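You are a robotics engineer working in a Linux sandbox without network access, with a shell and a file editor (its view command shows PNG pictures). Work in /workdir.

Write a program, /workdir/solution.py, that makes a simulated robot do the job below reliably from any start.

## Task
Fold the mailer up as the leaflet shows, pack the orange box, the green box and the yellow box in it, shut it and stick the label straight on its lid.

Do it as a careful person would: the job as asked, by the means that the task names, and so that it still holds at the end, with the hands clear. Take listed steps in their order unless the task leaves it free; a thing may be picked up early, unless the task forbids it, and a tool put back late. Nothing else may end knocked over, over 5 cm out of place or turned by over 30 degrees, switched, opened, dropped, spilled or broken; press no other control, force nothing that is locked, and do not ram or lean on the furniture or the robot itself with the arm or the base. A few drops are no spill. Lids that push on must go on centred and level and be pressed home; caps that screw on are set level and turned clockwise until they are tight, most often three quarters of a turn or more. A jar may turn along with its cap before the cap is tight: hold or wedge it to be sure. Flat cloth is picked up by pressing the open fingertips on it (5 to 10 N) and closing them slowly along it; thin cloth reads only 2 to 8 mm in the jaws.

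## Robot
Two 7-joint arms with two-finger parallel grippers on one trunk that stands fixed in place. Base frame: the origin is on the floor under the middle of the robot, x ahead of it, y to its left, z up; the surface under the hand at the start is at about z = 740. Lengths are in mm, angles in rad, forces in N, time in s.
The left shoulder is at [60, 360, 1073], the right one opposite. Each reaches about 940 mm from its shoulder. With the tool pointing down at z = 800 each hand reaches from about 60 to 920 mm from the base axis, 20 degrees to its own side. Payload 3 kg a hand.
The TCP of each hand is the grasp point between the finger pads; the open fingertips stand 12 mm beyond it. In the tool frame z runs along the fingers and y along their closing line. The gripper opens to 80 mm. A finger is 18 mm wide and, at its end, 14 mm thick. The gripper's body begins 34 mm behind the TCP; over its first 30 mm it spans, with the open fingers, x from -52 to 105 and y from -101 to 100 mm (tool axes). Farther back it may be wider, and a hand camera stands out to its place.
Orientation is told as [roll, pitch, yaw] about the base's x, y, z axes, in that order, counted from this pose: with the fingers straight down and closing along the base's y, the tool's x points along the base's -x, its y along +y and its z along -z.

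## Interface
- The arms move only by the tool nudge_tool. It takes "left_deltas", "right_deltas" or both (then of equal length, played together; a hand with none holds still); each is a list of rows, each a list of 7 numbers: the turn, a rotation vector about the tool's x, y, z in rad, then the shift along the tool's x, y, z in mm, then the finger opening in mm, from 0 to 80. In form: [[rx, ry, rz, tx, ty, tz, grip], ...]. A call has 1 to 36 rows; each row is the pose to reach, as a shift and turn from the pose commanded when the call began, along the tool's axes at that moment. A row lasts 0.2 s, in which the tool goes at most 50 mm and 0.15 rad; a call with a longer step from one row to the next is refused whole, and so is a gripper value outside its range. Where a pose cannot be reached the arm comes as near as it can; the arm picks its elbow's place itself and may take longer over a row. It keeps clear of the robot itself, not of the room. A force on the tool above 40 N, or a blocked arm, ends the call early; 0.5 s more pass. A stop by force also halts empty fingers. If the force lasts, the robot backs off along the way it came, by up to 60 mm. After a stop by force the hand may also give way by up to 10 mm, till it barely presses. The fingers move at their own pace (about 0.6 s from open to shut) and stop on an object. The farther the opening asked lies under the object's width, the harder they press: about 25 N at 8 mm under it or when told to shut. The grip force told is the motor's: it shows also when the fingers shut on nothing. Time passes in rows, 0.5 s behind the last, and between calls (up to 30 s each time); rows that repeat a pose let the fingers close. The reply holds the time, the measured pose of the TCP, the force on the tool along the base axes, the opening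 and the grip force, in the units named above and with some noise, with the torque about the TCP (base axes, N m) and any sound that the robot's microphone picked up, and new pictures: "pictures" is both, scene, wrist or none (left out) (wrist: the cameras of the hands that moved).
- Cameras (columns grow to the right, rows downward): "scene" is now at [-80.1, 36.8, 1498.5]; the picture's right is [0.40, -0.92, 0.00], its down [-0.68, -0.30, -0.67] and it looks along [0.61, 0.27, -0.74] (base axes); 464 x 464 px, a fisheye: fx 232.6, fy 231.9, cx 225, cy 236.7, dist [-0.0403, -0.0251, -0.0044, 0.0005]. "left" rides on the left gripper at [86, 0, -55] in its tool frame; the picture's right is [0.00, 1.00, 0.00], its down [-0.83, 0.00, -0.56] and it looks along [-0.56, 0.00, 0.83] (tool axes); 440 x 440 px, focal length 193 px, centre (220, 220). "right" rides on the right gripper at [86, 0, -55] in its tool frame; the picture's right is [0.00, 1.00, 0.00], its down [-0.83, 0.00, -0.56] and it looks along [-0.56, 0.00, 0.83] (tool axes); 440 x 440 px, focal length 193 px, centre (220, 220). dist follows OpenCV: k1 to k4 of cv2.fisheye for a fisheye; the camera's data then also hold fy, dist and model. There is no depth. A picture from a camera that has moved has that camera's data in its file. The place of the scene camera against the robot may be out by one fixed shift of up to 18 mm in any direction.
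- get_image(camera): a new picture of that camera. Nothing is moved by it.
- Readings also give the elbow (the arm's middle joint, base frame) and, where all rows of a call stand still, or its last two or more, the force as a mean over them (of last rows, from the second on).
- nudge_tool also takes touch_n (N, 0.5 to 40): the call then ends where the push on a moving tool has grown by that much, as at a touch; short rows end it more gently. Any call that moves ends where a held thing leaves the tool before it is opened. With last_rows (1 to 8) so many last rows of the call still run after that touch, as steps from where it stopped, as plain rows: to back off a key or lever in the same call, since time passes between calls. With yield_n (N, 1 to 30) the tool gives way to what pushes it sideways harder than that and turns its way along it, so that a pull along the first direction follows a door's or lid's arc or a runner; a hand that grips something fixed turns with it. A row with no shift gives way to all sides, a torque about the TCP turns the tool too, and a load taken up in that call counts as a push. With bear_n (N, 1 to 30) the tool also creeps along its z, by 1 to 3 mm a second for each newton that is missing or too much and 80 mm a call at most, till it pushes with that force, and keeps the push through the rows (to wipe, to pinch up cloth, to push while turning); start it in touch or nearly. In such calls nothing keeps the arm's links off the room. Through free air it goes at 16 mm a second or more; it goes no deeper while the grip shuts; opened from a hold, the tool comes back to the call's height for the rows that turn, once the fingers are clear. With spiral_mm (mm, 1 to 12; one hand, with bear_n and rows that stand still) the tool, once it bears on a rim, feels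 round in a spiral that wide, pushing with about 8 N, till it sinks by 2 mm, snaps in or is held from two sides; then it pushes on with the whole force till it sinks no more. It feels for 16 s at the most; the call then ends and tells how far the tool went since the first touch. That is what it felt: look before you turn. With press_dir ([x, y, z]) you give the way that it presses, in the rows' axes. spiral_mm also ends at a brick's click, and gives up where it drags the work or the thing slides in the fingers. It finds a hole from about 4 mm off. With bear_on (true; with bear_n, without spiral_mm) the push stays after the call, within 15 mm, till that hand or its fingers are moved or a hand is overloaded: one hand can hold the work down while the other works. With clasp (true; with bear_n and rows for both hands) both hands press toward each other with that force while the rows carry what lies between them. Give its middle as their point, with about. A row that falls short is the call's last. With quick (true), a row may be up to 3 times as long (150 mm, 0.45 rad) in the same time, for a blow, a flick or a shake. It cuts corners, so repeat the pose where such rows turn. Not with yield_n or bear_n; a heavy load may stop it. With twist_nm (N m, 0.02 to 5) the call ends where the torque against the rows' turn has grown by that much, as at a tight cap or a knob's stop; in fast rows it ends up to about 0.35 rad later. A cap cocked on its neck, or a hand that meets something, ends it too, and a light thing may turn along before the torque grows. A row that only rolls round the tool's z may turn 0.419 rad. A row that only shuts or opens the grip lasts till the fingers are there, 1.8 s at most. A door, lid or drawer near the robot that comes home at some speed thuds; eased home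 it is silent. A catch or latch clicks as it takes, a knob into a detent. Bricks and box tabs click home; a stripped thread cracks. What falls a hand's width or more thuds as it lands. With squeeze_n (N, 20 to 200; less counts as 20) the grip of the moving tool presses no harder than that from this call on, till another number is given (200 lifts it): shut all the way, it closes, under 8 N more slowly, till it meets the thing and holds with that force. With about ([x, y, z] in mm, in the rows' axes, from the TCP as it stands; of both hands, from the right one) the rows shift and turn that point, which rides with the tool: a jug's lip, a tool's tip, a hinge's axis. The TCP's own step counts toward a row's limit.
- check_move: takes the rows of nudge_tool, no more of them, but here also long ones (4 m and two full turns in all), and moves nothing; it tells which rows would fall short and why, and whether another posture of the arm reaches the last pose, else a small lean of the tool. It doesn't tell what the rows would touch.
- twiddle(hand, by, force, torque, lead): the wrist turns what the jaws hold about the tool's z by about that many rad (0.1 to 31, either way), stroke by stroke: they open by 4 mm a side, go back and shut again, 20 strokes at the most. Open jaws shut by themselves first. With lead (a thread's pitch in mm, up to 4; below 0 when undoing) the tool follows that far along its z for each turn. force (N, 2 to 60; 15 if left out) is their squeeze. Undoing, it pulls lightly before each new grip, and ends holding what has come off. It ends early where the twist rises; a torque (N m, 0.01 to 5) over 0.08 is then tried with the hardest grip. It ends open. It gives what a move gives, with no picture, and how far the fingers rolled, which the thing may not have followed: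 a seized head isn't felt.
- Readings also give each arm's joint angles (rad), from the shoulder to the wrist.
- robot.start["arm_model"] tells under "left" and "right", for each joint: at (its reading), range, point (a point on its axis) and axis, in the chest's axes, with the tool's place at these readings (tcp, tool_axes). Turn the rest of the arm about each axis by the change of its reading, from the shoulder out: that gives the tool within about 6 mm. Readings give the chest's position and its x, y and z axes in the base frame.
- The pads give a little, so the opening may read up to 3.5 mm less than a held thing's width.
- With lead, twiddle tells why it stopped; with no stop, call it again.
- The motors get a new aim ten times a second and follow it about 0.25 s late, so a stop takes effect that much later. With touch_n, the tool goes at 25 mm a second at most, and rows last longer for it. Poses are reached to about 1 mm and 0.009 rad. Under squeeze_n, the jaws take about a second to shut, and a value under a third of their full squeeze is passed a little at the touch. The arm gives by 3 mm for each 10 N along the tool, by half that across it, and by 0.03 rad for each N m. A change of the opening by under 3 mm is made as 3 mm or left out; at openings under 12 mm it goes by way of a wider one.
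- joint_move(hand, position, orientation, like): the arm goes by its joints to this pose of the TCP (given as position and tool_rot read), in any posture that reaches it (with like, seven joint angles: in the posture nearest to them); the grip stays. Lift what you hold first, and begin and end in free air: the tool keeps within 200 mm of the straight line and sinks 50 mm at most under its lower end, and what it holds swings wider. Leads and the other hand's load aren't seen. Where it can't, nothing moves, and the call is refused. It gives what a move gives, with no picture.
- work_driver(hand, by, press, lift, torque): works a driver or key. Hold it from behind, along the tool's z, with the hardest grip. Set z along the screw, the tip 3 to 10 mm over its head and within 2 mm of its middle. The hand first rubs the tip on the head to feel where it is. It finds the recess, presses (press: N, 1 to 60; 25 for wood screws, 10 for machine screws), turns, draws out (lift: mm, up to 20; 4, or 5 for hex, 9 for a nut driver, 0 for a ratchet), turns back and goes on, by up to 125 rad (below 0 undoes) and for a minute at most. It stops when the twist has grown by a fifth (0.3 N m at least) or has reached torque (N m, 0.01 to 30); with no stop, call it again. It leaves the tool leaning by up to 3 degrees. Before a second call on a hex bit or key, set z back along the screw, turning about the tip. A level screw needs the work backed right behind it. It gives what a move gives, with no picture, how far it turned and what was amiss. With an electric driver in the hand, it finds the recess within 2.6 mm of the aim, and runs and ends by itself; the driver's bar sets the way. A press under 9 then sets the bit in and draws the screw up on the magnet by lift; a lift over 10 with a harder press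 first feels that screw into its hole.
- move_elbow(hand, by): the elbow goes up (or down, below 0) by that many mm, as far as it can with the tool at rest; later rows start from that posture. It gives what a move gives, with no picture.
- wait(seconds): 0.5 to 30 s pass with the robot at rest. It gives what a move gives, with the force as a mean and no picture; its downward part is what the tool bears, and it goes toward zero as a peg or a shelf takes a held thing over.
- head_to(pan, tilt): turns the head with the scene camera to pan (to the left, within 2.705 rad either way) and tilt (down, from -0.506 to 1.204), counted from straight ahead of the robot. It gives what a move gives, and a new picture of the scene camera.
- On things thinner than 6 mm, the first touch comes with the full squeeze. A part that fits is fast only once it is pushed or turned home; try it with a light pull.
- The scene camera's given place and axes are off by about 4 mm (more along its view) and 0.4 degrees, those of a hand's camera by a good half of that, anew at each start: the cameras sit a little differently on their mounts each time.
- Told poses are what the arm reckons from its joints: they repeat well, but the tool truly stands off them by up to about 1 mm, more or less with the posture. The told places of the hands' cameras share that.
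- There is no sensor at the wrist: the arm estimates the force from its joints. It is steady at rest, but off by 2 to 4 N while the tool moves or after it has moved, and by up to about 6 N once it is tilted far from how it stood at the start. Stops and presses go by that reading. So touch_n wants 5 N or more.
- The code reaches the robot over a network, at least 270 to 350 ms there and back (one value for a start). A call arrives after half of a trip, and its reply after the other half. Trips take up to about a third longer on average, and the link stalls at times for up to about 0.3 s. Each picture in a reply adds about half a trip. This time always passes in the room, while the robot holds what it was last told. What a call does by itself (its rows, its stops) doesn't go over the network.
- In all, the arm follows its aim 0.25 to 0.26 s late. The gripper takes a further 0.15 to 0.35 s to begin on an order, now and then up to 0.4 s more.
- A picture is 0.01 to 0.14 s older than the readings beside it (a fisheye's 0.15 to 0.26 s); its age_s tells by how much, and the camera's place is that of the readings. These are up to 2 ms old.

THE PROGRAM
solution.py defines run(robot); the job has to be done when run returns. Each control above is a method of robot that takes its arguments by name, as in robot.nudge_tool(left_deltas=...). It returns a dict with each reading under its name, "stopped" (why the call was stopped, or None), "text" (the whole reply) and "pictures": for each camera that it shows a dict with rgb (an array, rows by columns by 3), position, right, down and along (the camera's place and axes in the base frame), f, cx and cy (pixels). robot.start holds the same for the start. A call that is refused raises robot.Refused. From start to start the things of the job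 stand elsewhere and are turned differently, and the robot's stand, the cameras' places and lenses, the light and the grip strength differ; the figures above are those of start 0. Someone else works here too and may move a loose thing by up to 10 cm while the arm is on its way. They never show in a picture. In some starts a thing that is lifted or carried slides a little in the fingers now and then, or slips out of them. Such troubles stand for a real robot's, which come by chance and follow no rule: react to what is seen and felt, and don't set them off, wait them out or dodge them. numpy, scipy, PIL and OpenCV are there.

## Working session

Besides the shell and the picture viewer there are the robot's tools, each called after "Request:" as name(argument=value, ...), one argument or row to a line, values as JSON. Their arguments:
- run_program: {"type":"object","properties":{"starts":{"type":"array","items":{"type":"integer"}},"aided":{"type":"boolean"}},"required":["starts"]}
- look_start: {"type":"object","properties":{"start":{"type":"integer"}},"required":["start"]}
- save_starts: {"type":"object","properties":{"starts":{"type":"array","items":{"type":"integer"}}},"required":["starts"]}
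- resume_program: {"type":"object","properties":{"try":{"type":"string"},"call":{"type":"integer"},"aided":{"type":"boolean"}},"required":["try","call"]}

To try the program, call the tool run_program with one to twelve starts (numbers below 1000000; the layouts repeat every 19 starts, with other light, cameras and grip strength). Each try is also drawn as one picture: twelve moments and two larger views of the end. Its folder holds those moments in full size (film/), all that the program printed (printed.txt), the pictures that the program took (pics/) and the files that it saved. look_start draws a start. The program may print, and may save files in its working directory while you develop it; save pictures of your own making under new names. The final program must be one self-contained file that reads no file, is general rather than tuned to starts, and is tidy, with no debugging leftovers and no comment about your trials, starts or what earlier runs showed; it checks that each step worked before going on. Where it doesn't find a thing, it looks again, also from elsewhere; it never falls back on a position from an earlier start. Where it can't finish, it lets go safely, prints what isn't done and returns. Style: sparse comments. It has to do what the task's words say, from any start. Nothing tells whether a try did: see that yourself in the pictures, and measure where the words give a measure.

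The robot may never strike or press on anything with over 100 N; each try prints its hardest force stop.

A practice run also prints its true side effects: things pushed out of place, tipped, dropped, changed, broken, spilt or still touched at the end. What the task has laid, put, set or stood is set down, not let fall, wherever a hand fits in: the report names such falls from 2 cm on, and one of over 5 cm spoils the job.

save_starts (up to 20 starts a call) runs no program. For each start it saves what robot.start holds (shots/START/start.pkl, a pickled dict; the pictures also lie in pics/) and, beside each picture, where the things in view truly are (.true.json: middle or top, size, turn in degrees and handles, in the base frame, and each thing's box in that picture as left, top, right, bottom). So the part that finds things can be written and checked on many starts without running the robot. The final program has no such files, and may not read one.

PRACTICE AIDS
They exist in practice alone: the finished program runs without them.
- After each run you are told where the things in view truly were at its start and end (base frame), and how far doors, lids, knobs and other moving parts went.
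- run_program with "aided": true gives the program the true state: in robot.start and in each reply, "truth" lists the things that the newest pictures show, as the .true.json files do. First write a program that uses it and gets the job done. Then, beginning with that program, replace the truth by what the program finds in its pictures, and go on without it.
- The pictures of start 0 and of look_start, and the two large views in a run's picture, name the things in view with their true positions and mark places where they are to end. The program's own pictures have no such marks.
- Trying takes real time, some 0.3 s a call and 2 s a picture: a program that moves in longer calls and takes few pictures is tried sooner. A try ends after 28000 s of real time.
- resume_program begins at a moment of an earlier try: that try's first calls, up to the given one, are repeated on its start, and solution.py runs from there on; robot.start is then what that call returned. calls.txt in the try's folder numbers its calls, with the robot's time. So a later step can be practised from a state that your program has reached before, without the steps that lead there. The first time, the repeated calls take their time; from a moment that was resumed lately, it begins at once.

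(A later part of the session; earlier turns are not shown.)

```bash
cd /workdir && cat src/c_find.py src/d_arms.py
```

```text
# ---- Finding things ----

BOXES = {'orange': (78, 46), 'green': (64, 42), 'yellow': (56, 36)}
BOARD = block((-65, 65), (-140, 140), (0, 8))
LABEL = block((-57, 57), (-38, 38), [0])


def best_angle(views, state, crease):
    """The angle of one crease that explains the brown best; the present one unless another is clearly better."""
    weights = [(2 * view.maps['brown'] - 1) * view.clear for view in views]

    def score(angle):
        bodies = mailer_bodies({**state, crease: angle})
        return sum((view.cover(bodies) * weight).sum() for view, weight in zip(views, weights))

    other = max(range(-30, 125, 6), key=lambda angle: score(angle) - 0.5 * abs(angle - state[crease]))
    return float(other) if score(other) > score(state[crease]) + 60 else state[crease]


def find_mailer(views, state, moved=(), span=None):
    """The mailer near a guess, with the creases that may have moved; with a span it is sought that far off."""
    state = dict(state)
    if span:
        points = local(surface(mailer_bodies(state)), state) * (0.96, 0.96, 1)
        points[:, 2] = np.round(points[:, 2] / 25) * 25
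        yaws = state['yaw'] + np.arange(-60, 61, 5)
        state.update(match(views, [('brown', 1, points)], (state['x'], state['y']), span, yaws, 8)[0])
    doubts = {'x': 20, 'y': 20, 'yaw': 5}
    doubts.update({name: 8 if name in moved else 2 for name in PANELS if name in moved or state.get(name)})
    state = fit(views, 'warm', mailer_bodies, state, doubts, (12, 8, 5))
    for _ in range(3):
        before = dict(state)
        for crease in moved:
            state[crease] = best_angle(views, state, crease)
        settled = state == before
        state = fit(views, 'warm', mailer_bodies, state, doubts, (5, 3, 2, 2))
        if settled:
            break
    return state if overlap(views, 'brown', mailer_bodies(state)) > 0.9 else None


def find_table(views, mailer):
    """A frame on the table's near edge, at y = 0."""
    xs, ys = np.arange(mailer['x'] - 350, mailer['x'], 1.0), np.arange(-400.0, 401, 8)
    grid = block(xs, ys, [TABLE]).reshape(len(xs), len(ys), 3)
    # The head sees roughly where the top begins; only the hands see its edge without the face below it.
    top = from_above([view for view in views if view.camera.name == 'scene'], 'light', grid + (10, 0, 0)) > -0.35
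    rise = 0
    for view in views:
        if view.camera.name != 'scene':
            pixels = view.project(grid)
            light, clear = sample(view.maps['light'], pixels), sample(view.clear * (1 - view.maps['brown']), pixels)
            rise = rise + np.clip(light[6:] - light[:-6], 0, 0.3) * (clear[6:] * clear[:-6] > 0.99) * top[6:]
    best = None, 0.05 * len(ys)
    for yaw in np.arange(-8, 8.1, 0.5):
        votes = sum(np.roll(column, round(y * sin(yaw))) for column, y in zip(rise.T, ys))
        votes = np.convolve(votes, np.ones(5) / 5, 'same')
        if votes.max() > best[1]:
            best = dict(x=xs[votes.argmax() + 3], y=0.0, z=TABLE, yaw=yaw), votes.max()
    return best[0]


def seek(views, pattern, table, yaws, cell):
    """Matches a pattern anywhere on the table."""
    return match(views, pattern, (table['x'] + 260, 0), (230, 640), yaws, cell)


def find_board(views, table):
    pose, score = seek(views, [('blue', 1, ring(52, 128, 8)), ('blue', -1, ring(80, 155, 8))], table, range(0, 180, 6), 8)
    if score > 0.3:
        return fit(views, 'blue', lambda state: [place(BOARD, state)], pose, dict(x=10, y=10, yaw=4))


def find_feeder(views, table):
    """The label's frame on the feeder, x away from its free end."""
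    body = np.vstack([patch(-25, 78, y, y + 6, 72) for y in (-53, 47)] + [patch(66, 78, -45, 45, 72)])
    pattern = [('dark', 1, body), ('dark', 0.5, patch(-20, 70, -45, 45, 20)), ('dark', -1, patch(-20, 48, -28, 28, 75)),
               ('dark', -0.3, ring(100, 100, 75))]
    pose, score = seek(views, pattern, table, range(-60, 61, 6), 6)
    if score > 0.5:
        return dict(pose, z=TABLE + 75.5)


def label_map(view):
    view.maps['label'] = 2.5 * np.clip(cv2.morphologyEx(view.maps['light'], cv2.MORPH_CLOSE, np.ones((9, 9))), -0.3, 0.5)


def find_label(views, guess):
    for view in views:
        label_map(view)
    pose = fit(views, 'label', lambda state: [place(LABEL, state)], guess, dict(x=15, y=15, yaw=8), (14, 10, 6, 3, 2, 2))
    seen = sum(len(edges(view, 'label', [place(LABEL, pose)], 1.5)[0]) for view in views)
    if seen > 0.5 * sum(len(contour(view, [place(LABEL, pose)])[0]) for view in views):
        return pose


def box_body(name, pose):
    length, width = BOXES[name]
    return place(block((-length / 2, length / 2), (-width / 2, width / 2), (0, 16)), pose)


def spot_box(views, name, table):
    """Roughly where a box lies on the table."""
    pose, score = seek(views, [(name, 1, patch(-25, 25, -25, 25, 18, 5))], table, [0], 5)
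    return pose if score > 0.02 else None


def find_box(view, name, guess, board):
    """A box in a close view."""
    length, width = BOXES[name]
    first, last = COLOURS[name][:2]
    card = cv2.dilate(cv2.morphologyEx(view.maps['brown'], cv2.MORPH_OPEN, np.ones((7, 7))), np.ones((5, 5)))
    tint = np.maximum(view.maps[name], view.tinted(first - 5, last + 5, 0.22, 9) * (1 - card))
    near = view.cover([place(block((-140, 140), (-140, 140), (0, 24)), guess)]) * view.clear
    count, parts = cv2.connectedComponents(np.uint8(cv2.dilate(tint * near, np.ones((3, 3)))))
    sizes = np.bincount(parts.ravel(), (view.maps[name] * near).ravel(), count)
    if sizes.max() < 60:
        return None
    view.maps['box'] = np.zeros_like(tint)
    paint(view.maps['box'], np.argwhere((parts == sizes.argmax()) & (tint > 0))[:, ::-1] + 0.5, 1)
    pattern = [('box', 1, patch(-length / 2, length / 2, -width / 2, width / 2, 16, 3))]
    pose = match([view], pattern, (guess['x'], guess['y']), (140, 140), range(0, 180, 6), 3)[0]
    if board and (abs(local((pose['x'], pose['y'], 0), board)[:2]) < (65, 140)).all():
        pose['z'] += 8
    pose = fit([view], 'box', lambda state: [box_body(name, state)], pose, dict(x=10, y=10, yaw=10), (10, 8, 5, 3, 2))
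    return pose if overlap([view], 'box', [box_body(name, pose)]) > 0.55 else None


def packed(views, name, mailer):
    grid = place(patch(-56, 56, -84, 84, 17, 2), mailer)[None]
    return from_above(views, name, grid).mean() > 0.004


# ---- The arms ----
# A waypoint is the TCP's place, the tool's axes and the opening of the jaws.

def hand(camera=180, lean=0, tilt=0):
    """Tool axes: fingers down and the camera toward one heading, then the wrist tilted toward another."""
    return turn(heading(lean + 90), tilt) @ turn(UP, camera - 180) @ DOWN


def at(axes, point, grip=0, spot=(0, 0, 12)):
    """The waypoint that puts a spot of the tool, by default between the fingertips, on a point."""
    return np.array(point, float) - axes @ spot, axes, grip


def tcp(axes, point, grip=0):
    return at(axes, point, grip, (0, 0, 0))


def fingertips(grip):
    return block((-9, 9), (-grip / 2 - 14, -grip / 2, grip / 2, grip / 2 + 14), [12])


def against(axes, point, grip=0, normal=UP, blend=0.2):
    """The waypoint at which the foremost corners of the fingertips touch a surface at a point."""
    corners = fingertips(grip) @ axes.T
    depth = -corners @ normal
    middle = np.average(corners, 0, np.exp((depth - depth.max()) / blend))
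    return np.array(point, float) - middle + normal * (depth.max() + middle @ normal), axes, grip


def placed(waypoint, pose):
    point, axes, grip = waypoint
    return place(point, pose), turn(UP, pose['yaw']) @ axes, grip


def shifted(waypoint, by):
    return waypoint[0] + by, *waypoint[1:]


def lean_and_spin(axes):
    """Tool axes as three numbers that blend without winding the wrist the long way round."""
    axis = np.cross(-UP, axes[:, 2])
    size = np.linalg.norm(axis)
    lean = axis * np.arctan2(size, -axes[2, 2]) / max(size, 1e-12)
    spun = Rotation.from_rotvec(-lean).as_matrix() @ axes @ DOWN
    return np.array([lean[0], lean[1], np.arctan2(spun[1, 0], spun[0, 0])])


def blend(start, end, share):
    a, b, spin = lean_and_spin(start[1]) * (1 - share) + lean_and_spin(end[1]) * share
    axes = Rotation.from_rotvec([a, b, 0]).as_matrix() @ turn(UP, np.degrees(spin)) @ DOWN
    return start[0] + (end[0] - start[0]) * share, axes, end[2]


class Arms:
    """Moves the hands through waypoints of the base frame and keeps track of what they are told."""

    def __init__(self, robot):
        self.robot, self.reply = robot, robot.start
        self.aim = {side: (*self.pose(side), min(self.width(side), 80.0)) for side in HANDS}

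    def pose(self, side):
        point, angles = (self.reply[HANDS[side] + key] for key in ('_position', '_tool_rot'))
        return np.array(point, float), Rotation.from_euler('xyz', angles).as_matrix() @ DOWN

    def width(self, side):
        return self.reply[HANDS[side] + '_width']

    def settle(self, sides=HANDS):
        """Takes the measured poses as the commanded ones, which they are in free air and after a stop."""
        for side in sides:
            self.aim[side] = (*self.pose(side), self.aim[side][2])

    def rows(self, paths, step, swing):
        rows, last = [], {side: self.aim[side] for side in paths}
        for i in range(max(map(len, paths.values()))):
            goal = {side: path[min(i, len(path) - 1)] for side, path in paths.items()}
            count = 1 + int(max(max(np.linalg.norm(goal[side][0] - last[side][0]) / step,
                                    np.linalg.norm(lean_and_spin(goal[side][1]) - lean_and_spin(last[side][1])) / swing)
                                for side in paths) - 0.001)
            rows += [{side: blend(last[side], goal[side], (j + 1) / count) for side in paths} for j in range(count)]
            last = goal
        return rows

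    def move(self, paths, step=45, swing=0.13, carrying=False, pictures=None):
        """Follows a path with one hand or both, by at most step mm and swing rad in a row."""
        rows = self.rows(paths, step, swing)
        while rows:
            batch, rows = rows[:36], rows[36:]
            options = {'pictures': pictures} if pictures and not rows else {}
            for side in paths:
                origin, axes, _ = self.aim[side]
                options[HANDS[side] + '_deltas'] = [
                    [*Rotation.from_matrix(axes.T @ row[side][1]).as_rotvec().tolist(),
                     *((row[side][0] - origin) @ axes).tolist(), float(row[side][2])] for row in batch]
            try:
                self.reply = self.robot.nudge_tool(**options)
            except self.robot.Refused as refusal:
                raise Trouble(str(refusal))
            self.aim.update(batch[-1])
            wanted, stop = dict(self.aim), self.reply['stopped']
            if stop:
                self.settle()
                if carrying or 'left the tool' not in stop:
                    raise Trouble(stop)
                idle = {side: [wanted[side]] for side in HANDS if side not in paths}
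                if idle:
                    self.move(idle, step=2)
                gaps = [sum(np.linalg.norm(row[side][0] - self.aim[side][0]) for side in paths) for row in batch]
                rows = batch[np.argmin(gaps):] + rows
            elif 'out of reach' in self.reply['text']:
                self.settle(paths)
        return self.reply

    def wait(self, seconds):
        self.reply = self.robot.wait(seconds=seconds)
```

```bash
cd /workdir && sed -n 1,340p src/e_job.py
```

```text
# ---- The job ----

# What a step needs free round the mailer: rectangles (x0, x1, y0, y1) and how low it reaches in them.
ROOM = dict.fromkeys(['front', 'wing', 'back', 'right ears', 'left ears', 'left wall', 'right wall', 'pack', 'lid'], [(-60, 60, -90, 90, 0)])
PEELING = patch(-170, -60, -60, 60)
# Each box: its place in the mailer, the hand's sideways tilt there, and the grip's distance from its middle and slant.
SLOTS = {'orange': ((-17, -41, 39.5), 16, 25, 10), 'green': ((-14, 43, 37), -16, 18, 10), 'yellow': ((-12, 1, 43.5), 0, 16, 22)}


def clearance(room, pose, obstacles, offsets=np.zeros((1, 3))):
    """The least gap between rectangles round a pose and the obstacles as high as they, for each shift of the pose."""
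    points = local(obstacles - offsets[:, None], dict(pose, z=TABLE))
    least = np.full(len(offsets), 1000.0)
    for x0, x1, y0, y1, lowest in room:
        dx = np.maximum(x0 - points[..., 0], points[..., 0] - x1)
        dy = np.maximum(y0 - points[..., 1], points[..., 1] - y1)
        gaps = np.where((dx > 0) & (dy > 0), np.hypot(dx, dy), np.maximum(dx, dy))
        least = np.minimum(least, np.where(points[..., 2] > lowest - 3, gaps, 1000).min(1))
    return least


def distance(a, b):
    """How far two poses lie apart, a degree counting as 2 mm; half turns do not count."""
    return np.hypot(a['x'] - b['x'], a['y'] - b['y']) + 2 * abs((a['yaw'] - b['yaw'] + 90) % 180 - 90)


def at_rim(side, x, crease, length, angle, bite, camera):
    """The fingertip at the rim of a flap that has risen by an angle about a crease at that y."""
    axes = hand(90 * side * camera, 90 * side, np.interp(angle, [8, 50], [0, 20]))
    radius = length - bite
    y, z = crease + radius * cos(angle) + 1.5 * sin(angle), 1.5 + radius * sin(angle) - 1.5 * cos(angle)
    return at(axes, (x, side * y, z), 0, (-9 * camera, 0, 12))


def knee(lid):
    """The crease of the tuck flap for an angle of the lid."""
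    return np.array([62.2 - 119.5 * sin(lid), 0, 74.5 + 119.5 * cos(lid)])


def nip(point, grip=0, tilt=45, lift=0):
    """One corner of the pads at a point, the hand reaching along x; lift shifts it toward the upper jaw."""
    across = np.array([cos(tilt), 0, sin(tilt)])
    return at(turn(across, 40) @ hand(90, 180, tilt), point + lift * across, grip, (-9, 0, 12))


class Job:
    def __init__(self, robot):
        self.robot, self.arms = robot, Arms(robot)
        self.cameras = {name: Camera(name, picture) for name, picture in robot.start['pictures'].items()}
        self.mailer = dict(dict.fromkeys(list(PANELS)[1:], 0.0), x=500.0, y=0.0, z=TABLE, yaw=0.0)
        self.table = self.board = self.label = None
        self.views = []
        self.boxes = {}

    # -- Moving --

    def both(self, paths, frame=None, **options):
        paths = {side: [placed(waypoint, frame or self.mailer) for waypoint in path] for side, path in paths.items()}
        return self.arms.move(paths, **options)

    def go(self, side, *path, **options):
        return self.both({side: path}, **options)

    def fly(self, paths, **options):
        """A move that ends in free air."""
        reply = self.both(paths, **options)
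        self.arms.settle(paths)
        return reply

    def here(self, side, frame=None):
        point, axes, grip = self.arms.aim[side]
        frame = frame or self.mailer
        return local(point, frame), turn(UP, -frame['yaw']) @ axes, grip

    def lifted(self, side, height, frame=None):
        waypoint = self.here(side, frame)
        return shifted(waypoint, max(0, height - waypoint[0][2]) * UP)

    def aside(self, side):
        return [tcp(hand(90 * side, 90 * side, 12), (20, 370 * side, 280), 80)]

    def press(self, side, axes, point, grip, depth, start):
        """Comes down on a point from a waypoint above it and pushes with about 2.5 N for each mm of depth."""
        self.fly({side: [start, against(axes, point + 25 * UP, grip), against(axes, point + 4 * UP, grip)]})
        self.go(side, against(axes, point - depth * UP, grip), step=1.6)

    def hold_flap(self, side):
        axes = hand(90 * side, 90 * side, 20)
        self.press(side, axes, np.array([0, 190 * side, 3]), 80, 10, tcp(axes, (0, 230 * side, 150), 80))

    def hold_wall(self, side, axes, x):
        self.press(side, axes, np.array([x, 95.5 * side, 76.5]), 0, 9, against(axes, (x, 170 * side, 150)))

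    def let_go(self, side):
        """Takes a holding hand up and outward."""
        waypoint = self.here(side)
        self.fly({side: [shifted(waypoint, (0, 0, 25)), shifted(waypoint, (0, 80 * side, 100))]})

    def feel_table(self, waypoints):
        """Touches the table with fingertips meant to be level with it; tells how far up they must go to skim it."""
        self.fly({side: [shifted(waypoint, 7 * UP)] for side, waypoint in waypoints.items()})
        self.both({side: [shifted(waypoint, -2 * UP)] * 2 for side, waypoint in waypoints.items()}, step=2)
        heights = {side: self.arms.pose(side)[0][2] - TABLE - waypoint[0][2] for side, waypoint in waypoints.items()}
        if max(heights.values()) > 2:
            raise Trouble('a finger came down on something')
        return {side: (height + 0.4) * UP for side, height in heights.items()}

    def withdraw(self):
        """Lets go of whatever the hands touch and draws them out along their fingers."""
        for side in HANDS:
            self.arms.settle()
            point, axes, grip = self.here(side)
            if self.arms.width(side) > grip + 1.5:
                grip = min(80, self.arms.width(side) + 14)
            out = point - 90 * axes[:, 2] + 8 * UP
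            if point[2] < 255:
                try:
                    self.go(side, *[(point, axes, grip)] * 3, (out, axes, grip), step=10)
                except Trouble:
                    continue

    # -- Looking --

    def seen(self, reply):
        return [View(self.cameras[name], picture, reply.get(name + '_width')) for name, picture in reply['pictures'].items()]

    def peek(self, paths, pictures='wrist', **options):
        return self.seen(self.fly({side: [*path, path[-1]] for side, path in paths.items()}, pictures=pictures, **options))

    def overview(self, camera=90, tilt=12, x=20, y=204, z=264):
        frame = dict(self.mailer, yaw=0.0)
        paths = {side: [self.lifted(side, 200, frame), tcp(hand(camera * side, 90 * side, tilt), (x, y * side, z), 80)]
                 for side in HANDS}
        self.views = self.peek(paths, 'both', frame=frame)
        return self.views

    def look(self, expected=()):
        """Finds the mailer again, and the angles of the creases that were to move."""
        guess, moved = {**self.mailer, **dict(expected)}, list(expected)
        for viewpoint in ({}, dict(x=-50, y=250, z=330), dict(x=70, y=250, z=330)):
            views = self.overview(**viewpoint)
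            found = find_mailer(views, guess, moved) or find_mailer(views, guess, moved, (250, 350))
            if found:
                self.mailer = found
                return
            moved = list(PANELS)[1:]
        raise Trouble('the mailer cannot be made out')

    def survey(self):
        """Finds everything; the flat blank, seen from three sides, also shows how the cameras sit."""
        self.robot.head_to(pan=0.0, tilt=0.9)
        self.look()
        views = self.views + self.overview(180, 0, 30, 180, 230) + self.overview(-90, 0, 60, 190, 240)
        self.mailer = fit(views, 'warm', mailer_bodies, self.mailer, dict(x=20, y=20, yaw=5), (6, 4, 3, 2, 2, 1.5), True)
        for viewpoint in (dict(x=-40, y=330, z=330), dict(x=120, y=330, z=330), None):
            self.table = self.table or find_table(views, self.mailer)
            if self.table:
                self.board = self.board or find_board(views, self.table)
                self.label = self.label or find_feeder(views, self.table)
            if self.board and self.label:
                self.boxes = {name: None for name in BOXES}
                return
            if viewpoint:
                views = views + self.overview(180, 0, **viewpoint)
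        raise Trouble('the table edge, the board or the label cannot be found')

    # -- Room to work --

    def obstacles(self):
        things = [place(ring(65, 140, 8), self.board), place(ring(60, 59, 0) + (26, 0, 0), self.label),
                  place(ring(57, 38), self.label)]
        if self.boxes:
            things.append(place(ring(42, 108, 24), self.board))
        return np.vstack(things)

    def best_place(self, rooms, depths, extra=()):
        """A pose square to the table that is free for the first of the rooms, and for as many more as can be."""
        start = dict(self.table)
        offsets = block(depths, np.arange(-200, 251, 5), [0]) @ turn(UP, start['yaw']).T
        obstacles = np.vstack([self.obstacles(), *extra])
        gaps = np.array([clearance(ROOM[room], start, obstacles, offsets) for room in rooms])
        centres = offsets + (start['x'], start['y'], 0)
        worth = 20 * np.minimum(gaps[0], 14) + 10 * np.cumprod(gaps >= 10, 0).sum(0) + 0.2 * np.minimum(gaps[0], 30)
        worth -= 0.02 * abs(centres[:, 1] - 30) + 0.02 * abs(centres[:, 0] - 490)
        x, y, _ = centres[worth.argmax()]
        return dict(start, x=x, y=y), gaps[0, worth.argmax()]

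    def slide(self, start, goal):
        count = int(max(np.hypot(goal['x'] - start['x'], goal['y'] - start['y']) / 8, abs(goal['yaw'] - start['yaw']) / 2)) + 1
        return [{key: start[key] + (goal[key] - start[key]) * (i + 1) / count for key in goal} for i in range(count)]

    def make_room(self, rooms):
        """Drags the mailer by its front wall if the next step would come too near the other things."""
        extra = [place(PEELING, self.label)] if rooms[0] == 'lid' else []
        gap = clearance(ROOM[rooms[0]], self.mailer, np.vstack([self.obstacles(), *extra]))[0]
        goal, better = self.best_place(rooms, np.arange(75, 136, 10), extra)
        depth = local((self.mailer['x'], self.mailer['y'], 0), self.table)[0]
        if gap > min(8, better - 3) and abs(self.mailer['yaw'] - goal['yaw']) < 8 and 66 < depth < 150:
            return
        wall = -61.5 - 58 * cos(self.mailer['front'])

        def jaws(z, grip):
            return tcp(hand(90), (wall, 35, z), grip)

        self.fly({1: [jaws(250, 36), jaws(100, 36)], -1: self.aside(-1)})
        self.go(1, jaws(60, 36), *[jaws(60, 0)] * 4, step=10)
        self.arms.move({1: [placed(jaws(60, 0), pose) for pose in self.slide(self.mailer, goal)]})
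        self.mailer.update(goal)
        self.fly({1: [jaws(60, 30)] * 3 + [jaws(110, 30), jaws(250, 30)]}, step=25)
        self.look()

    # -- Folding --

    def square_up(self, rooms):
        """Cages the flat blank between two fingers and lays it square, its front wall over the table's edge."""
        goal = self.best_place(rooms, [100])[0]
        diagonal = 1 if self.mailer['yaw'] > goal['yaw'] else -1

        def post(side, gap, z):
            return at(hand(-90 * side), (side * diagonal * (76.3 + gap), side * (160.7 + gap), z))

        for height in (110, 50, 50, 50, 50):
            before = self.mailer
            views = self.peek({side: [post(side, 10, height)] for side in HANDS}, 'both')
            self.mailer = find_mailer([view for view in views if view.camera.name != 'scene'], before)
            if not self.mailer:
                self.mailer = before
                raise Trouble('the blank has moved')
            if height < 100 and distance(before, self.mailer) < 3:
                break
        skim = self.feel_table({side: post(side, 10, 0) for side in HANDS})
        posts = {side: shifted(post(side, 0.5, 0), skim[side]) for side in HANDS}
        self.both({side: [shifted(post(side, 10, 0), skim[side]), posts[side]] for side in HANDS}, step=2.5)
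        poses = self.slide(self.mailer, goal)
        self.arms.move({side: [placed(posts[side], pose) for pose in poses + [goal] * 2] for side in HANDS})
        self.mailer.update(goal)
        self.fly({side: [post(side, 4, 1), post(side, 6, 10), post(side, 6, 100)] for side in HANDS})

    def raise_front(self):
        """Hooks the front wall from below at the table's edge and bends it well past upright."""
        holder, hook = hand(180, 0, 40), hand(180, 180, 20)

        def finger(x, z):
            return at(hook, (x, 60, z), 0, (-9, 0, 12))

        def under(angle):
            radius = np.interp(angle, [25, 50, 70, 90], [70.5, 71, 71, 60])
            rim = finger(-61.5 - radius * cos(angle) - 1.5 * sin(angle), 1.5 + radius * sin(angle) - 1.5 * cos(angle))
            return shifted(rim, hook[:, 2] * np.interp(angle, [70, 90], [13, 0]))

        self.both({1: [at(hook, (-150, 150, 170)), finger(-150, 100)],
                   -1: [against(holder, (33, -130, 170), 80), against(holder, (33, -45, 80), 80)]})
        self.fly({1: [finger(-145, -13)], -1: [against(holder, (33, -45, 7), 80)]})
        self.both({1: [finger(-131, -13)], -1: [against(holder, (33, -45, -4), 80), against(holder, (30, -45, -8), 80)]}, step=1.6)
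        self.go(1, *map(under, [*range(0, 140, 5), *range(140, 157, 2)]))
        self.arms.wait(8)
        self.fly({1: [*map(under, range(150, 69, -10)), finger(-105, 80), finger(-115, 150)]})
        self.fly({-1: [against(holder, (33, -45, 120), 80)]})

    def raise_wing(self):
        """Clasps the lid by its wings and lifts the right one by friction, which gives a finger room beneath it."""
        def rim(side, angle, bite, by=0):
            return shifted(at_rim(side, 205, 87.5, 62.5, angle, bite, -1), by)

        self.both({side: [rim(side, 0, -30, 150 * UP)] for side in HANDS})
        skim = self.feel_table({side: rim(side, 0, -8) for side in HANDS})
        self.both({side: [rim(side, 0, bite, skim[side]) for bite in (-8, 0, 4, 4)] for side in HANDS}, step=2)
        self.go(-1, *[rim(-1, angle, np.interp(angle, [30, 70], [4, 2])) for angle in range(3, 61, 3)])
        self.fly({-1: [rim(-1, angle, -4, -3 * UP) for angle in range(54, 15, -8)] + [rim(-1, 20, -15), rim(-1, 20, -15, 100 * UP)],
                  1: [rim(1, 0, bite, skim[1]) for bite in (2, 0, -2, -2, -2, -10)] + [rim(1, 0, -10, 130 * UP)]})

    def lift_back(self):
        """Lifts lid and back wall by the raised wing until they no longer lie flat."""
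        def under(angle, y=-103, up=0):
            point = (75.5 + 121 * cos(angle) - 12 * sin(angle), y, 2.3 + 121 * sin(angle) + 12 * cos(angle) + up)
            return at(hand(90, -90, 50), point, 0, (9, 0, 12))

        def holder(z):
            return tcp(hand(), (-28, 20, z), 80)

        self.both({1: [holder(200)], -1: [under(0, -190, 150), under(0, -165, 80)]})
        self.fly({1: [holder(19)], -1: [under(0, -152, 2)]})
        self.both({1: [holder(6)], -1: [under(0, -134)]}, step=1.8)
        self.go(-1, under(0, -130, 10), under(0, -120, 30), under(4), step=5)
        self.go(-1, *map(under, range(8, 113, 4)))
        self.fly({-1: [*map(under, range(104, 23, -8)), under(24, -190)]})
        self.fly({1: [holder(30), holder(200)]})

    def raise_back(self):
        """Pushes the back wall well past upright with a finger behind the lid."""
        def behind(angle, out=0):
            stations = [18, 30, 45, 60, 105, 125, 150]
            lean = np.interp(angle, stations, [-80, -78, -75, -72, -70, -62, -58])
            tilt = np.interp(angle, stations, [60, 65, 70, 72, 72, 62, 55])
            radius = np.interp(angle, stations, [118, 108, 100, 95, 95, 88, 85])
            axes, normal = hand(lean + 180, lean, tilt), np.array([sin(angle), 0, -cos(angle)])
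            point = np.array([61.5 + radius * cos(angle), -76 - out, 1.5 + radius * sin(angle)]) + 1.5 * normal
            return against(axes, point, 0, normal, 3)

        self.both({-1: [shifted(behind(18, 130), 130 * UP)]})
        self.hold_flap(1)
        self.fly({-1: [behind(18, 110)]})
        self.go(-1, *map(behind, [18, *range(20, 125, 4), *range(127, 149, 3)]))
        self.arms.wait(8)
        self.fly({-1: [*map(behind, range(140, 55, -8)), behind(56, 140)]})
        self.let_go(1)

    def push_wing(self, side, axes, y, start, end, dwell=0):
        """Pushes a wing of the standing lid along x."""
        away = (start, side * 230, 140)
        self.fly({side: [at(axes, (start, side * 230, 190)), at(axes, away), at(axes, (start, side * y, 137))]})
        self.go(side, *[at(axes, (end, side * y, 137))] * (1 + dwell), step=14)
        self.fly({side: [at(axes, (start, side * (y + 5), 137)), at(axes, away)]})

    def fold_ears(self, side):
        """Sweeps both ears inward one by one, then bends them together past square."""
        def jaws(x, y, grip, z=20):
            return at(hand(-90 * side, 90 * side, 50), (x, side * y, z), grip, (9, 0, 12))

        self.hold_flap(-side)
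        if self.mailer['back'] > 76:
            # With the back wall leaning out a little, its ear swings clear of the side flap.
            self.push_wing(-1, hand(90, -90, 70), 118, 0, 78)
        self.fly({side: [jaws(20, 230, 80, 150), jaws(20, 220, 80, 90)]})
        self.go(side, jaws(48, 175, 80), jaws(48, 134, 80), step=20)
        self.go(side, jaws(20, 134, 80), jaws(0, 132, 80), jaws(0, 118, 56), jaws(0, 99, 44), jaws(0, 99, 44), step=8)
        self.go(side, jaws(0, 185, 44), jaws(-125, 185, 0), jaws(-125, 134, 0), step=20)
        self.go(side, jaws(-70, 136, 0), jaws(-50, 130, 0), jaws(-36, 116, 0), jaws(-32, 99, 0), step=8)
        self.go(side, jaws(-32, 160, 0), jaws(2, 160, 48), jaws(2, 150, 48), step=20)
        self.go(side, jaws(2, 120, 48), jaws(2, 95, 40), step=8)
        self.go(side, jaws(2, 76, 40), jaws(2, 76, 76), jaws(2, 76, 76), step=5)
        self.arms.wait(3)
        self.go(side, jaws(7, 76, 76), step=2)
        self.arms.wait(3)
        self.fly({side: [jaws(0, 130, 50, 30), jaws(0, 200, 50, 80)]}, step=15)
        self.let_go(-side)

    def stand_walls(self):
```

```bash
cd /workdir && sed -n 341,700p src/e_job.py
```

```text
        """Nudges the front and back wall upright."""
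        axes = hand(-90, 90, 60)
        self.hold_flap(-1)
        self.fly({1: [at(axes, (-110, 200, 150)), at(axes, (-110, 170, 70))]})
        self.go(1, *[at(axes, (x, y, 55)) for x, y in ((-110, 80), (-78, 80), (-75, 80), (-95, 80))], at(axes, (-95, 200, 90)), step=15)
        self.push_wing(1, axes, 135, 140, 66)
        self.let_go(-1)

    def flatten_wing(self):
        """Bends the right wing back out of the right wall's way."""
        self.hold_wall(1, hand(180, 90, 40), -10)
        self.push_wing(-1, hand(90, -90, 70), 120, 10, 88, 5)
        self.let_go(1)

    def fold_wall(self, side):
        if side > 0:
            self.hold_flap(-1)
        else:
            self.hold_wall(1, hand(180, 90, 40), -10)
        x = -5 if side > 0 else -25
        self.roll_wall(side, x)
        self.latch_wall(side, x)
        self.let_go(-side)

    def roll_wall(self, side, x):
        """Lifts the flap's end by friction and rolls it up over the ears until the jaws straddle it."""
        def rim(angle, bite, by=0):
            return shifted(at_rim(side, 0, 176, 72, angle, bite, 1), by)

        def behind(outer, fold, radius, tilt, grip, camera=180, share=1.0):
            inner = outer + fold
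            y = 98.5 + 73 * cos(outer) + 6.8 * cos(outer + fold / 2) + radius * cos(inner) + 1.5 * sin(inner)
            z = 1.5 + 73 * sin(outer) + 6.8 * sin(outer + fold / 2) + radius * sin(inner) - 1.5 * cos(inner)
            axes = hand(180 - side * (180 - camera), 90 * side, tilt)
            corners = fingertips(grip) @ axes.T
            foremost = np.average(corners, 0, np.exp(-side * corners[:, 1] / 1.5))
            return np.array([x * share, side * y, z]) - foremost * (0, 1, 1), axes, grip

        def straddle(z, tilt, grip):
            return at(hand(180, 90 * side, tilt), (x, side * 101, z), grip, (0, side * grip / 2, 12))

        self.go(side, rim(0, -8, 130 * UP))
        skim = self.feel_table({side: rim(0, -8)})[side]
        self.go(side, *[rim(0, bite, skim) for bite in (-8, 2, 6, 6)], step=1.3)
        self.go(side, *[rim(angle, np.interp(angle, [20, 60], [6, 3])) for angle in range(3, 61, 3)])
        self.go(side, behind(3, 80, 50, 20, 0, 90, 0), behind(12, 82, 45, 20, 0, 100, 0.3),
                behind(22, 82, 45, 22, 0, 140, 0.7), behind(32, 82, 45, 28, 0), step=6)
        self.go(side, behind(40, 82, 45, 35, 70), behind(50, 82, 45, 42, 70), behind(60, 84, 45, 44, 70), step=6)
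        self.go(side, behind(72, 86, 45, 38, 70), behind(72, 86, 45, 38, 42), behind(80, 88, 45, 30, 42),
                behind(88, 90, 45, 22, 42), step=6)
        self.go(side, straddle(50, 10, 42), straddle(35, 0, 42), step=4)
        self.go(side, *[straddle(35, 0, grip) for grip in (36, 30, 24)], step=3)

    def latch_wall(self, side, x):
        """Squeezes the double wall and rocks the palm on its top until the tabs click into the floor."""
        def palm(z, tilt=0, grip=0):
            return at(hand(180, -90 * side, tilt), (x, side * 95, z - 20), grip, (0, 0, -14))

        self.go(side, *[palm(82)] * 4, step=2)
        for _ in range(4):
            if self.arms.width(side) < 12:
                break
            self.go(side, *[palm(82, 6)] * 3, *[palm(82, -4)] * 3, palm(82), swing=0.045)
        reply = self.go(side, palm(70), step=1.6)
        for _ in range(30):
            if 'click' in reply['text']:
                break
            z = max(self.arms.pose(side)[0][2] - TABLE + 23.7, 65)
            reply = self.go(side, *[palm(z, 8)] * 3, *[palm(z, -3)] * 2, swing=0.045)
        else:
            raise Trouble('the tabs did not click')
        self.go(side, palm(76), step=2, swing=0.045)
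        self.arms.settle([side])
        self.fly({side: [(*self.here(side)[:2], 36)] * 3 + [palm(140, 0, 36)]}, step=20)

    # -- Packing --

    def choose_grip(self, name):
        """The box's frame turned so that the hand comes from the end with most room, and the opening to use."""
        box, (_, _, back, _), width = self.boxes[name], SLOTS[name], BOXES[name][1]
        others = [place(ring(*np.divide(BOXES[other], 2), 16, 4), pose) for other, pose in self.boxes.items() if pose and other != name]
        obstacles = np.vstack([*others, surface(mailer_bodies(self.mailer)), place(ring(80, 60), self.label)])
        choices = []
        for yaw in ((box['yaw'] + 40) % 180 - 40 + flip for flip in (0, -180, 180)):
            for spare in (16, 8):
                half = (width + spare) / 2
                room = [(-back - 14, -back + 10, -half - 17, half + 17, 5), (-back - 60, -back + 35, -104, 104, 45),
                        (-back - 135, -back, -18, 18, 30)]
                gap = clearance(room, dict(box, yaw=yaw), obstacles)[0]
                if -110 < yaw < 155:
                    choices.append((min(gap, 4) + spare / 10 - abs(yaw - 50) / 200, dict(box, yaw=yaw), 2 * half))
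        return max(choices, key=lambda choice: choice[0])[1:]

    def find_boxes(self, view):
        for name, guess in self.boxes.items():
            self.boxes[name] = guess and find_box(view, name, guess, self.board)

    def pick(self, name):
        _, _, back, slant = SLOTS[name]
        self.go(1, *self.aside(1))
        for shift in (0, 150, -150):
            rough = {other: spot_box(self.views, other, self.table) for other in self.boxes}
            if rough[name]:
                break
            self.views = self.peek({-1: [tcp(hand(), (40, shift, 280), 80)]}, 'both', frame=dict(self.board, yaw=0.0))
        else:
            raise Trouble(f'the {name} box cannot be found')
        above = dict(rough[name], yaw=(self.board['yaw'] + 40) % 180 - 40)
        view, = self.peek({-1: [tcp(hand(), (10, 0, 170), 80)]}, frame=above)
        self.boxes = {other: guess and (find_box(view, other, guess, self.board) or guess) for other, guess in rough.items()}

        def jaws(up, grip):
            return at(hand(180, 180, slant), (-back, 0, 7 + up), grip)

        for height in (80, 40, 40, 40, 40, 40):
            frame, opening = self.choose_grip(name)
            view, = self.peek({-1: [jaws(height, opening)]}, frame=frame, step=30)
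            self.boxes[name] = find_box(view, name, frame, self.board)
            if not self.boxes[name]:
                raise Trouble(f'the {name} box is not where it was')
            if height < 80 and distance(frame, self.boxes[name]) < 6:
                break
        frame, opening = self.choose_grip(name)
        self.go(-1, jaws(20, opening), jaws(0, opening), *[jaws(0, 0)] * 4, frame=frame, step=5)
        if abs(self.arms.width(-1) - BOXES[name][1] + 2) > 5:
            raise Trouble(f'the {name} box is not in the jaws')
        self.go(-1, jaws(120, 0), frame=frame, step=25, carrying=True)

    def pack(self, name):
        (x, y, z), tilt, _, _ = SLOTS[name]
        axes, opening = hand(180, 90, tilt), BOXES[name][1] + 7

        def way(grip):
            return [tcp(hand(), (-25, -170, 135), grip), tcp(axes, (x, 0.7 * y, 130), grip), tcp(axes, (x, 0.8 * y, z + 25), grip)]

        self.pick(name)
        self.go(-1, *way(0), step=30, carrying=True)
        self.go(-1, tcp(axes, (x, y, z)), step=4, carrying=True)
        self.fly({-1: [tcp(axes, (x, y, z), opening)] * 4 + way(opening)[::-1]}, step=30)

    # -- Shutting --

    def pin(self, side):
        self.hold_wall(side, hand(-90 * side, 90 * side, 75), -43)

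    def fold_tuck(self):
        """Pinches the tuck flap from the side and rolls it forward."""
        def jaws(angle, y=-72, grip=0):
            point = knee(0) + 52 * np.array([-sin(angle), 0, cos(angle)]) + (0, y, 0)
            return tcp(turn((0, 1, 0), -angle) @ hand(90, -90, 90), point, grip)

        self.pin(1)
        self.fly({-1: [jaws(0, -230, 70), jaws(0, -130, 70)]})
        self.go(-1, jaws(0, -72, 70), *[jaws(0)] * 4, step=20)
        self.go(-1, *map(jaws, [*range(5, 101, 5), 100, 100, 100, *range(95, 59, -5)]))
        self.fly({-1: [jaws(58, -72, 30)] * 3 + [jaws(58, -220, 30)]}, step=25)
        self.let_go(1)

    def fold_wing(self, side):
        """Brings a wing round with one finger and squeezes it against the lid."""
        def jaws(x, y, grip=60):
            return at(hand(-90 * side, 90 * side, 80), (x + grip / 2, side * y, 145), grip)

        def round_to(angle):
            radius = np.interp(angle, [0, 90, 150], [48, 46, 42])
            x = 66 - radius * sin(angle) + 1.5 * cos(angle) + np.interp(angle, [80, 100], [14, 0])
            return jaws(x, 87.5 + radius * cos(angle) + 1.5 * sin(angle), 60 if angle < 115 else 68 - x)

        self.pin(-side)
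        self.fly({side: [jaws(106, 220), jaws(106, 135)]}, step=30)
        self.go(side, *map(round_to, range(0, 111, 10)))
        self.go(side, *map(round_to, range(115, 156, 5)), step=4)
        self.arms.wait(4)
        self.fly({side: [*map(round_to, range(145, 114, -10)), jaws(24, 85), jaws(24, 130), jaws(24, 220)]}, step=15)
        self.let_go(-side)

    def shut_lid(self):
        """Straddles the crease of the tuck flap, carries the lid down with the flap bent in, and presses it home."""
        def jaws(x, z, grip):
            return at(hand(90), (x + grip / 2, 0, z), grip)

        def hug(lid, tuck, radius):
            angle = lid + tuck
            x, _, z = knee(lid) + [1.5 * cos(angle) - radius * sin(angle), 0, 1.5 * sin(angle) + radius * cos(angle)]
            rear = 62.2 + (1.5 - (z - 74.5) * sin(lid)) / cos(lid)
            return jaws(x, z, min(80, rear - x))

        def on_lid(lid, radius):
            return jaws(-17.8 - radius * sin(lid) + 1.5 * cos(lid), 74.5 + radius * cos(lid) + 1.5 * sin(lid), 80)

        self.go(1, tcp(hand(90), (20, 230, 300), 60))
        self.pin(-1)
        self.fly({1: [jaws(25, 290, 60), jaws(25, 255, 60)]})
        self.go(1, jaws(25, 232, 60), jaws(27, 215, 60), jaws(27, 195, 60), jaws(22, 180, 60), hug(0, 112, 48), step=5)
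        self.go(1, *[hug(lid, 112, np.interp(lid, [20, 40, 61], [48, 44, 36])) for lid in range(3, 58, 3)])
        self.go(1, *[hug(lid, np.interp(lid, [62, 70], [112, 106]), np.interp(lid, [58, 70], [37, 27])) for lid in range(58, 71, 2)])
        self.go(1, on_lid(68, 50), on_lid(66, 72), on_lid(67, 95), on_lid(80, 97), step=4)
        self.go(1, on_lid(88, 100), on_lid(92, 100), on_lid(92, 100), step=2)
        self.fly({1: [on_lid(70, 100), jaws(-100, 200, 80)]}, step=15)
        self.let_go(-1)

    # -- The label --

    def peel_label(self):
        self.go(-1, *self.aside(-1))
        for x, z in ((45, 110), (45, 70), (30, 90), (60, 90), (45, 70)):
            views = self.peek({1: [tcp(hand(), (x, 0, z), 80)]}, frame=self.label)
            before, found = self.label, find_label(views, self.label)
            self.label = found or find_feeder(views + self.overview(), self.table) or before
            if found and z < 100 and distance(before, found) < 3:
                break
        else:
            raise Trouble('the label cannot be made out')
        end, inward = np.array([-41.0, 0, 0]), np.array([sin(45), 0, -cos(45)])
        self.fly({1: [nip(end - 60 * inward + 80 * UP, 40), nip(end - 40 * inward, 40)]}, frame=self.label)
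        self.go(1, nip(end, 40), *[nip(end + up * UP, grip) for grip, up in ((30, 0), (20, 0), (10, 1), (0, 3), (0, 4), (0, 4), (0, 4))],
                frame=self.label, step=8)
        self.go(1, nip(end + (39, 0, 104)), frame=self.label, step=5, carrying=True)

    def stick_label(self):
        """Sets the hanging label's far edge on the lid, lays it down, and pins it while the jaws let go."""
        def corner(x, z, grip=0, tilt=45):
            return nip(np.array([x, 0, z]), grip, tilt, grip / 2)

        def arc(angle):
            return corner(58.7 - 98 * cos(angle), 75 + 98 * sin(angle), 0, np.interp(angle, [10, 53], [52, 45]))

        presser = hand(-40, -40, 40)
        self.fly({1: [corner(0, 180)]}, step=12, carrying=True)
        self.go(1, corner(0, 170), corner(0, 154), step=3, carrying=True)
        self.go(1, *map(arc, range(51, 14, -3)))
        self.go(1, corner(-36.5, 92, 0, 52), step=2)
        self.go(-1, tcp(hand(-60, -60, 40), (60, -230, 200)))
        self.press(-1, presser, np.array([35, -10, 76.5]), 0, 2.5, against(presser, (100, -100, 150)))
        self.go(1, *[corner(-36.5, 92, grip, 52) for grip in (4, 8, 12, 12, 12)])
        self.go(1, corner(-45, 92, 12, 52), corner(-75, 86, 12, 52), step=2)
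        self.fly({1: [corner(-110, 110, 12, 52), corner(-110, 200, 12, 52), *self.aside(1)]}, step=25)
        self.fly({-1: [against(presser, (35, -10, 95)), at(hand(), (35, 0, 95))]}, step=20)
        for x, y in block((42, 14, -14, -42), (-20, 20), [0])[:, :2]:
            self.go(-1, *[at(hand(), (x, y, z)) for z in (84, 79, 76, 73.5, 73.5, 84)])

    def check_label(self):
        self.look()
        middle = dict(self.mailer, z=TABLE + 76.5)
        label = find_label([view for view in self.views if view.camera.name != 'scene'], middle)
        if not label or distance(label, middle) > 20:
            raise Trouble('the label is not seen straight on the lid')

    # -- The order of work --

    def attempt(self, step, rooms, angles=(), done=lambda: True):
        """Does a step and looks at what came of it, up to three times.

        angles gives, for each crease that moves, the angle it should come to rest at and by how much it may miss.
        """
        angles = dict(angles)
        for _ in range(3):
            trouble = None
            try:
                if rooms:
                    self.make_room(rooms)
                step()
            except Trouble as error:
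                trouble = error
                self.withdraw()
            self.look({crease: float(angle) for crease, (angle, _) in angles.items()})
            if not trouble and done() and all(abs(self.mailer[crease] - angle) <= slack for crease, (angle, slack) in angles.items()):
                return
        raise trouble or Trouble('it does not look as it should')

    def squared(self):
        depth = local((self.mailer['x'], self.mailer['y'], 0), self.table)[0]
        return 88 < depth < 110 and abs(self.mailer['yaw'] - self.table['yaw']) < 3

    def steps(self):
        rooms = list(ROOM)

        def step(action, room, angles=(), done=lambda: True):
            return lambda: self.attempt(action, rooms[rooms.index(room):] if room else [], angles, done)

        def ears(wall, angle):
            return {(wall + ' ear', side): (angle, 90) for side in HANDS}

        def inward(side):
            return {('front ear', side): (85, 25), ('back ear', side): (85, 25), 'front': (85, 15), 'back': (72, 20)}

        def double(side):
            return {('outer', side): (90, 6), ('top', side): (80, 40), ('inner', side): (100, 40),
                    ('front ear', side): (90, 25), ('back ear', side): (90, 25), 'front': (89, 8), 'back': (89, 8)}

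        def pack(name):
            self.attempt(lambda: self.pack(name), rooms[rooms.index('pack'):], (), lambda: packed(self.views, name, self.mailer))
            del self.boxes[name]

        return [
            ('find the things', self.survey),
            ('lay the blank square', step(lambda: self.square_up(rooms), None, (), self.squared)),
            ('raise the front wall', step(self.raise_front, None, {'front': (86, 8), **ears('front', -26)})),
            ('raise a wing', step(self.raise_wing, 'wing', {('wing', -1): (30, 13), ('wing', 1): (0, 15)})),
            ('lift the back wall', step(self.lift_back, 'back', {'back': (31, 13), 'lid': (0, 20), ('wing', -1): (33, 25)})),
            ('raise the back wall', step(self.raise_back, 'back', {'back': (82, 7), 'lid': (0, 20), **ears('back', -7)})),
            ('fold in the right ears', step(lambda: self.fold_ears(-1), 'right ears', inward(-1))),
            ('fold in the left ears', step(lambda: self.fold_ears(1), 'left ears', inward(1))),
            ('stand the walls upright', step(self.stand_walls, 'left ears', {'front': (87, 5), 'back': (85, 5), ('wing', 1): (0, 20)})),
            ('fold and lock the left wall', step(lambda: self.fold_wall(1), 'left wall', double(1))),
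            ('flatten the right wing', step(self.flatten_wing, 'right wall', {('wing', -1): (-4, 14)})),
            ('fold and lock the right wall', step(lambda: self.fold_wall(-1), 'right wall', double(-1))),
            *[(f'pack the {name} box', lambda name=name: pack(name)) for name in BOXES],
            ('fold the tuck flap', step(self.fold_tuck, 'lid', {'tuck': (51, 14), 'lid': (0, 15)})),
            ('fold the right wing', step(lambda: self.fold_wing(-1), 'lid', {('wing', -1): (90, 7), 'lid': (0, 15)})),
            ('fold the left wing', step(lambda: self.fold_wing(1), 'lid', {('wing', 1): (90, 7), 'lid': (0, 15)})),
            ('shut the lid', step(self.shut_lid, 'lid', {'lid': (90, 4), 'back': (90, 5), 'tuck': (89, 20)})),
            ('peel the label', self.peel_label),
            ('stick the label on', self.stick_label),
            ('check the label', self.check_label)]


def run(robot):
    job = Job(robot)
    steps = job.steps()
    for i, (_, step) in enumerate(steps):
        try:
            step()
        except Trouble as trouble:
            job.withdraw()
            print(f'Stopped: {trouble}. Not done: ' + ', '.join(name for name, _ in steps[i:]) + '.')
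            return
    print('The mailer is folded, packed, shut and labelled.')
```

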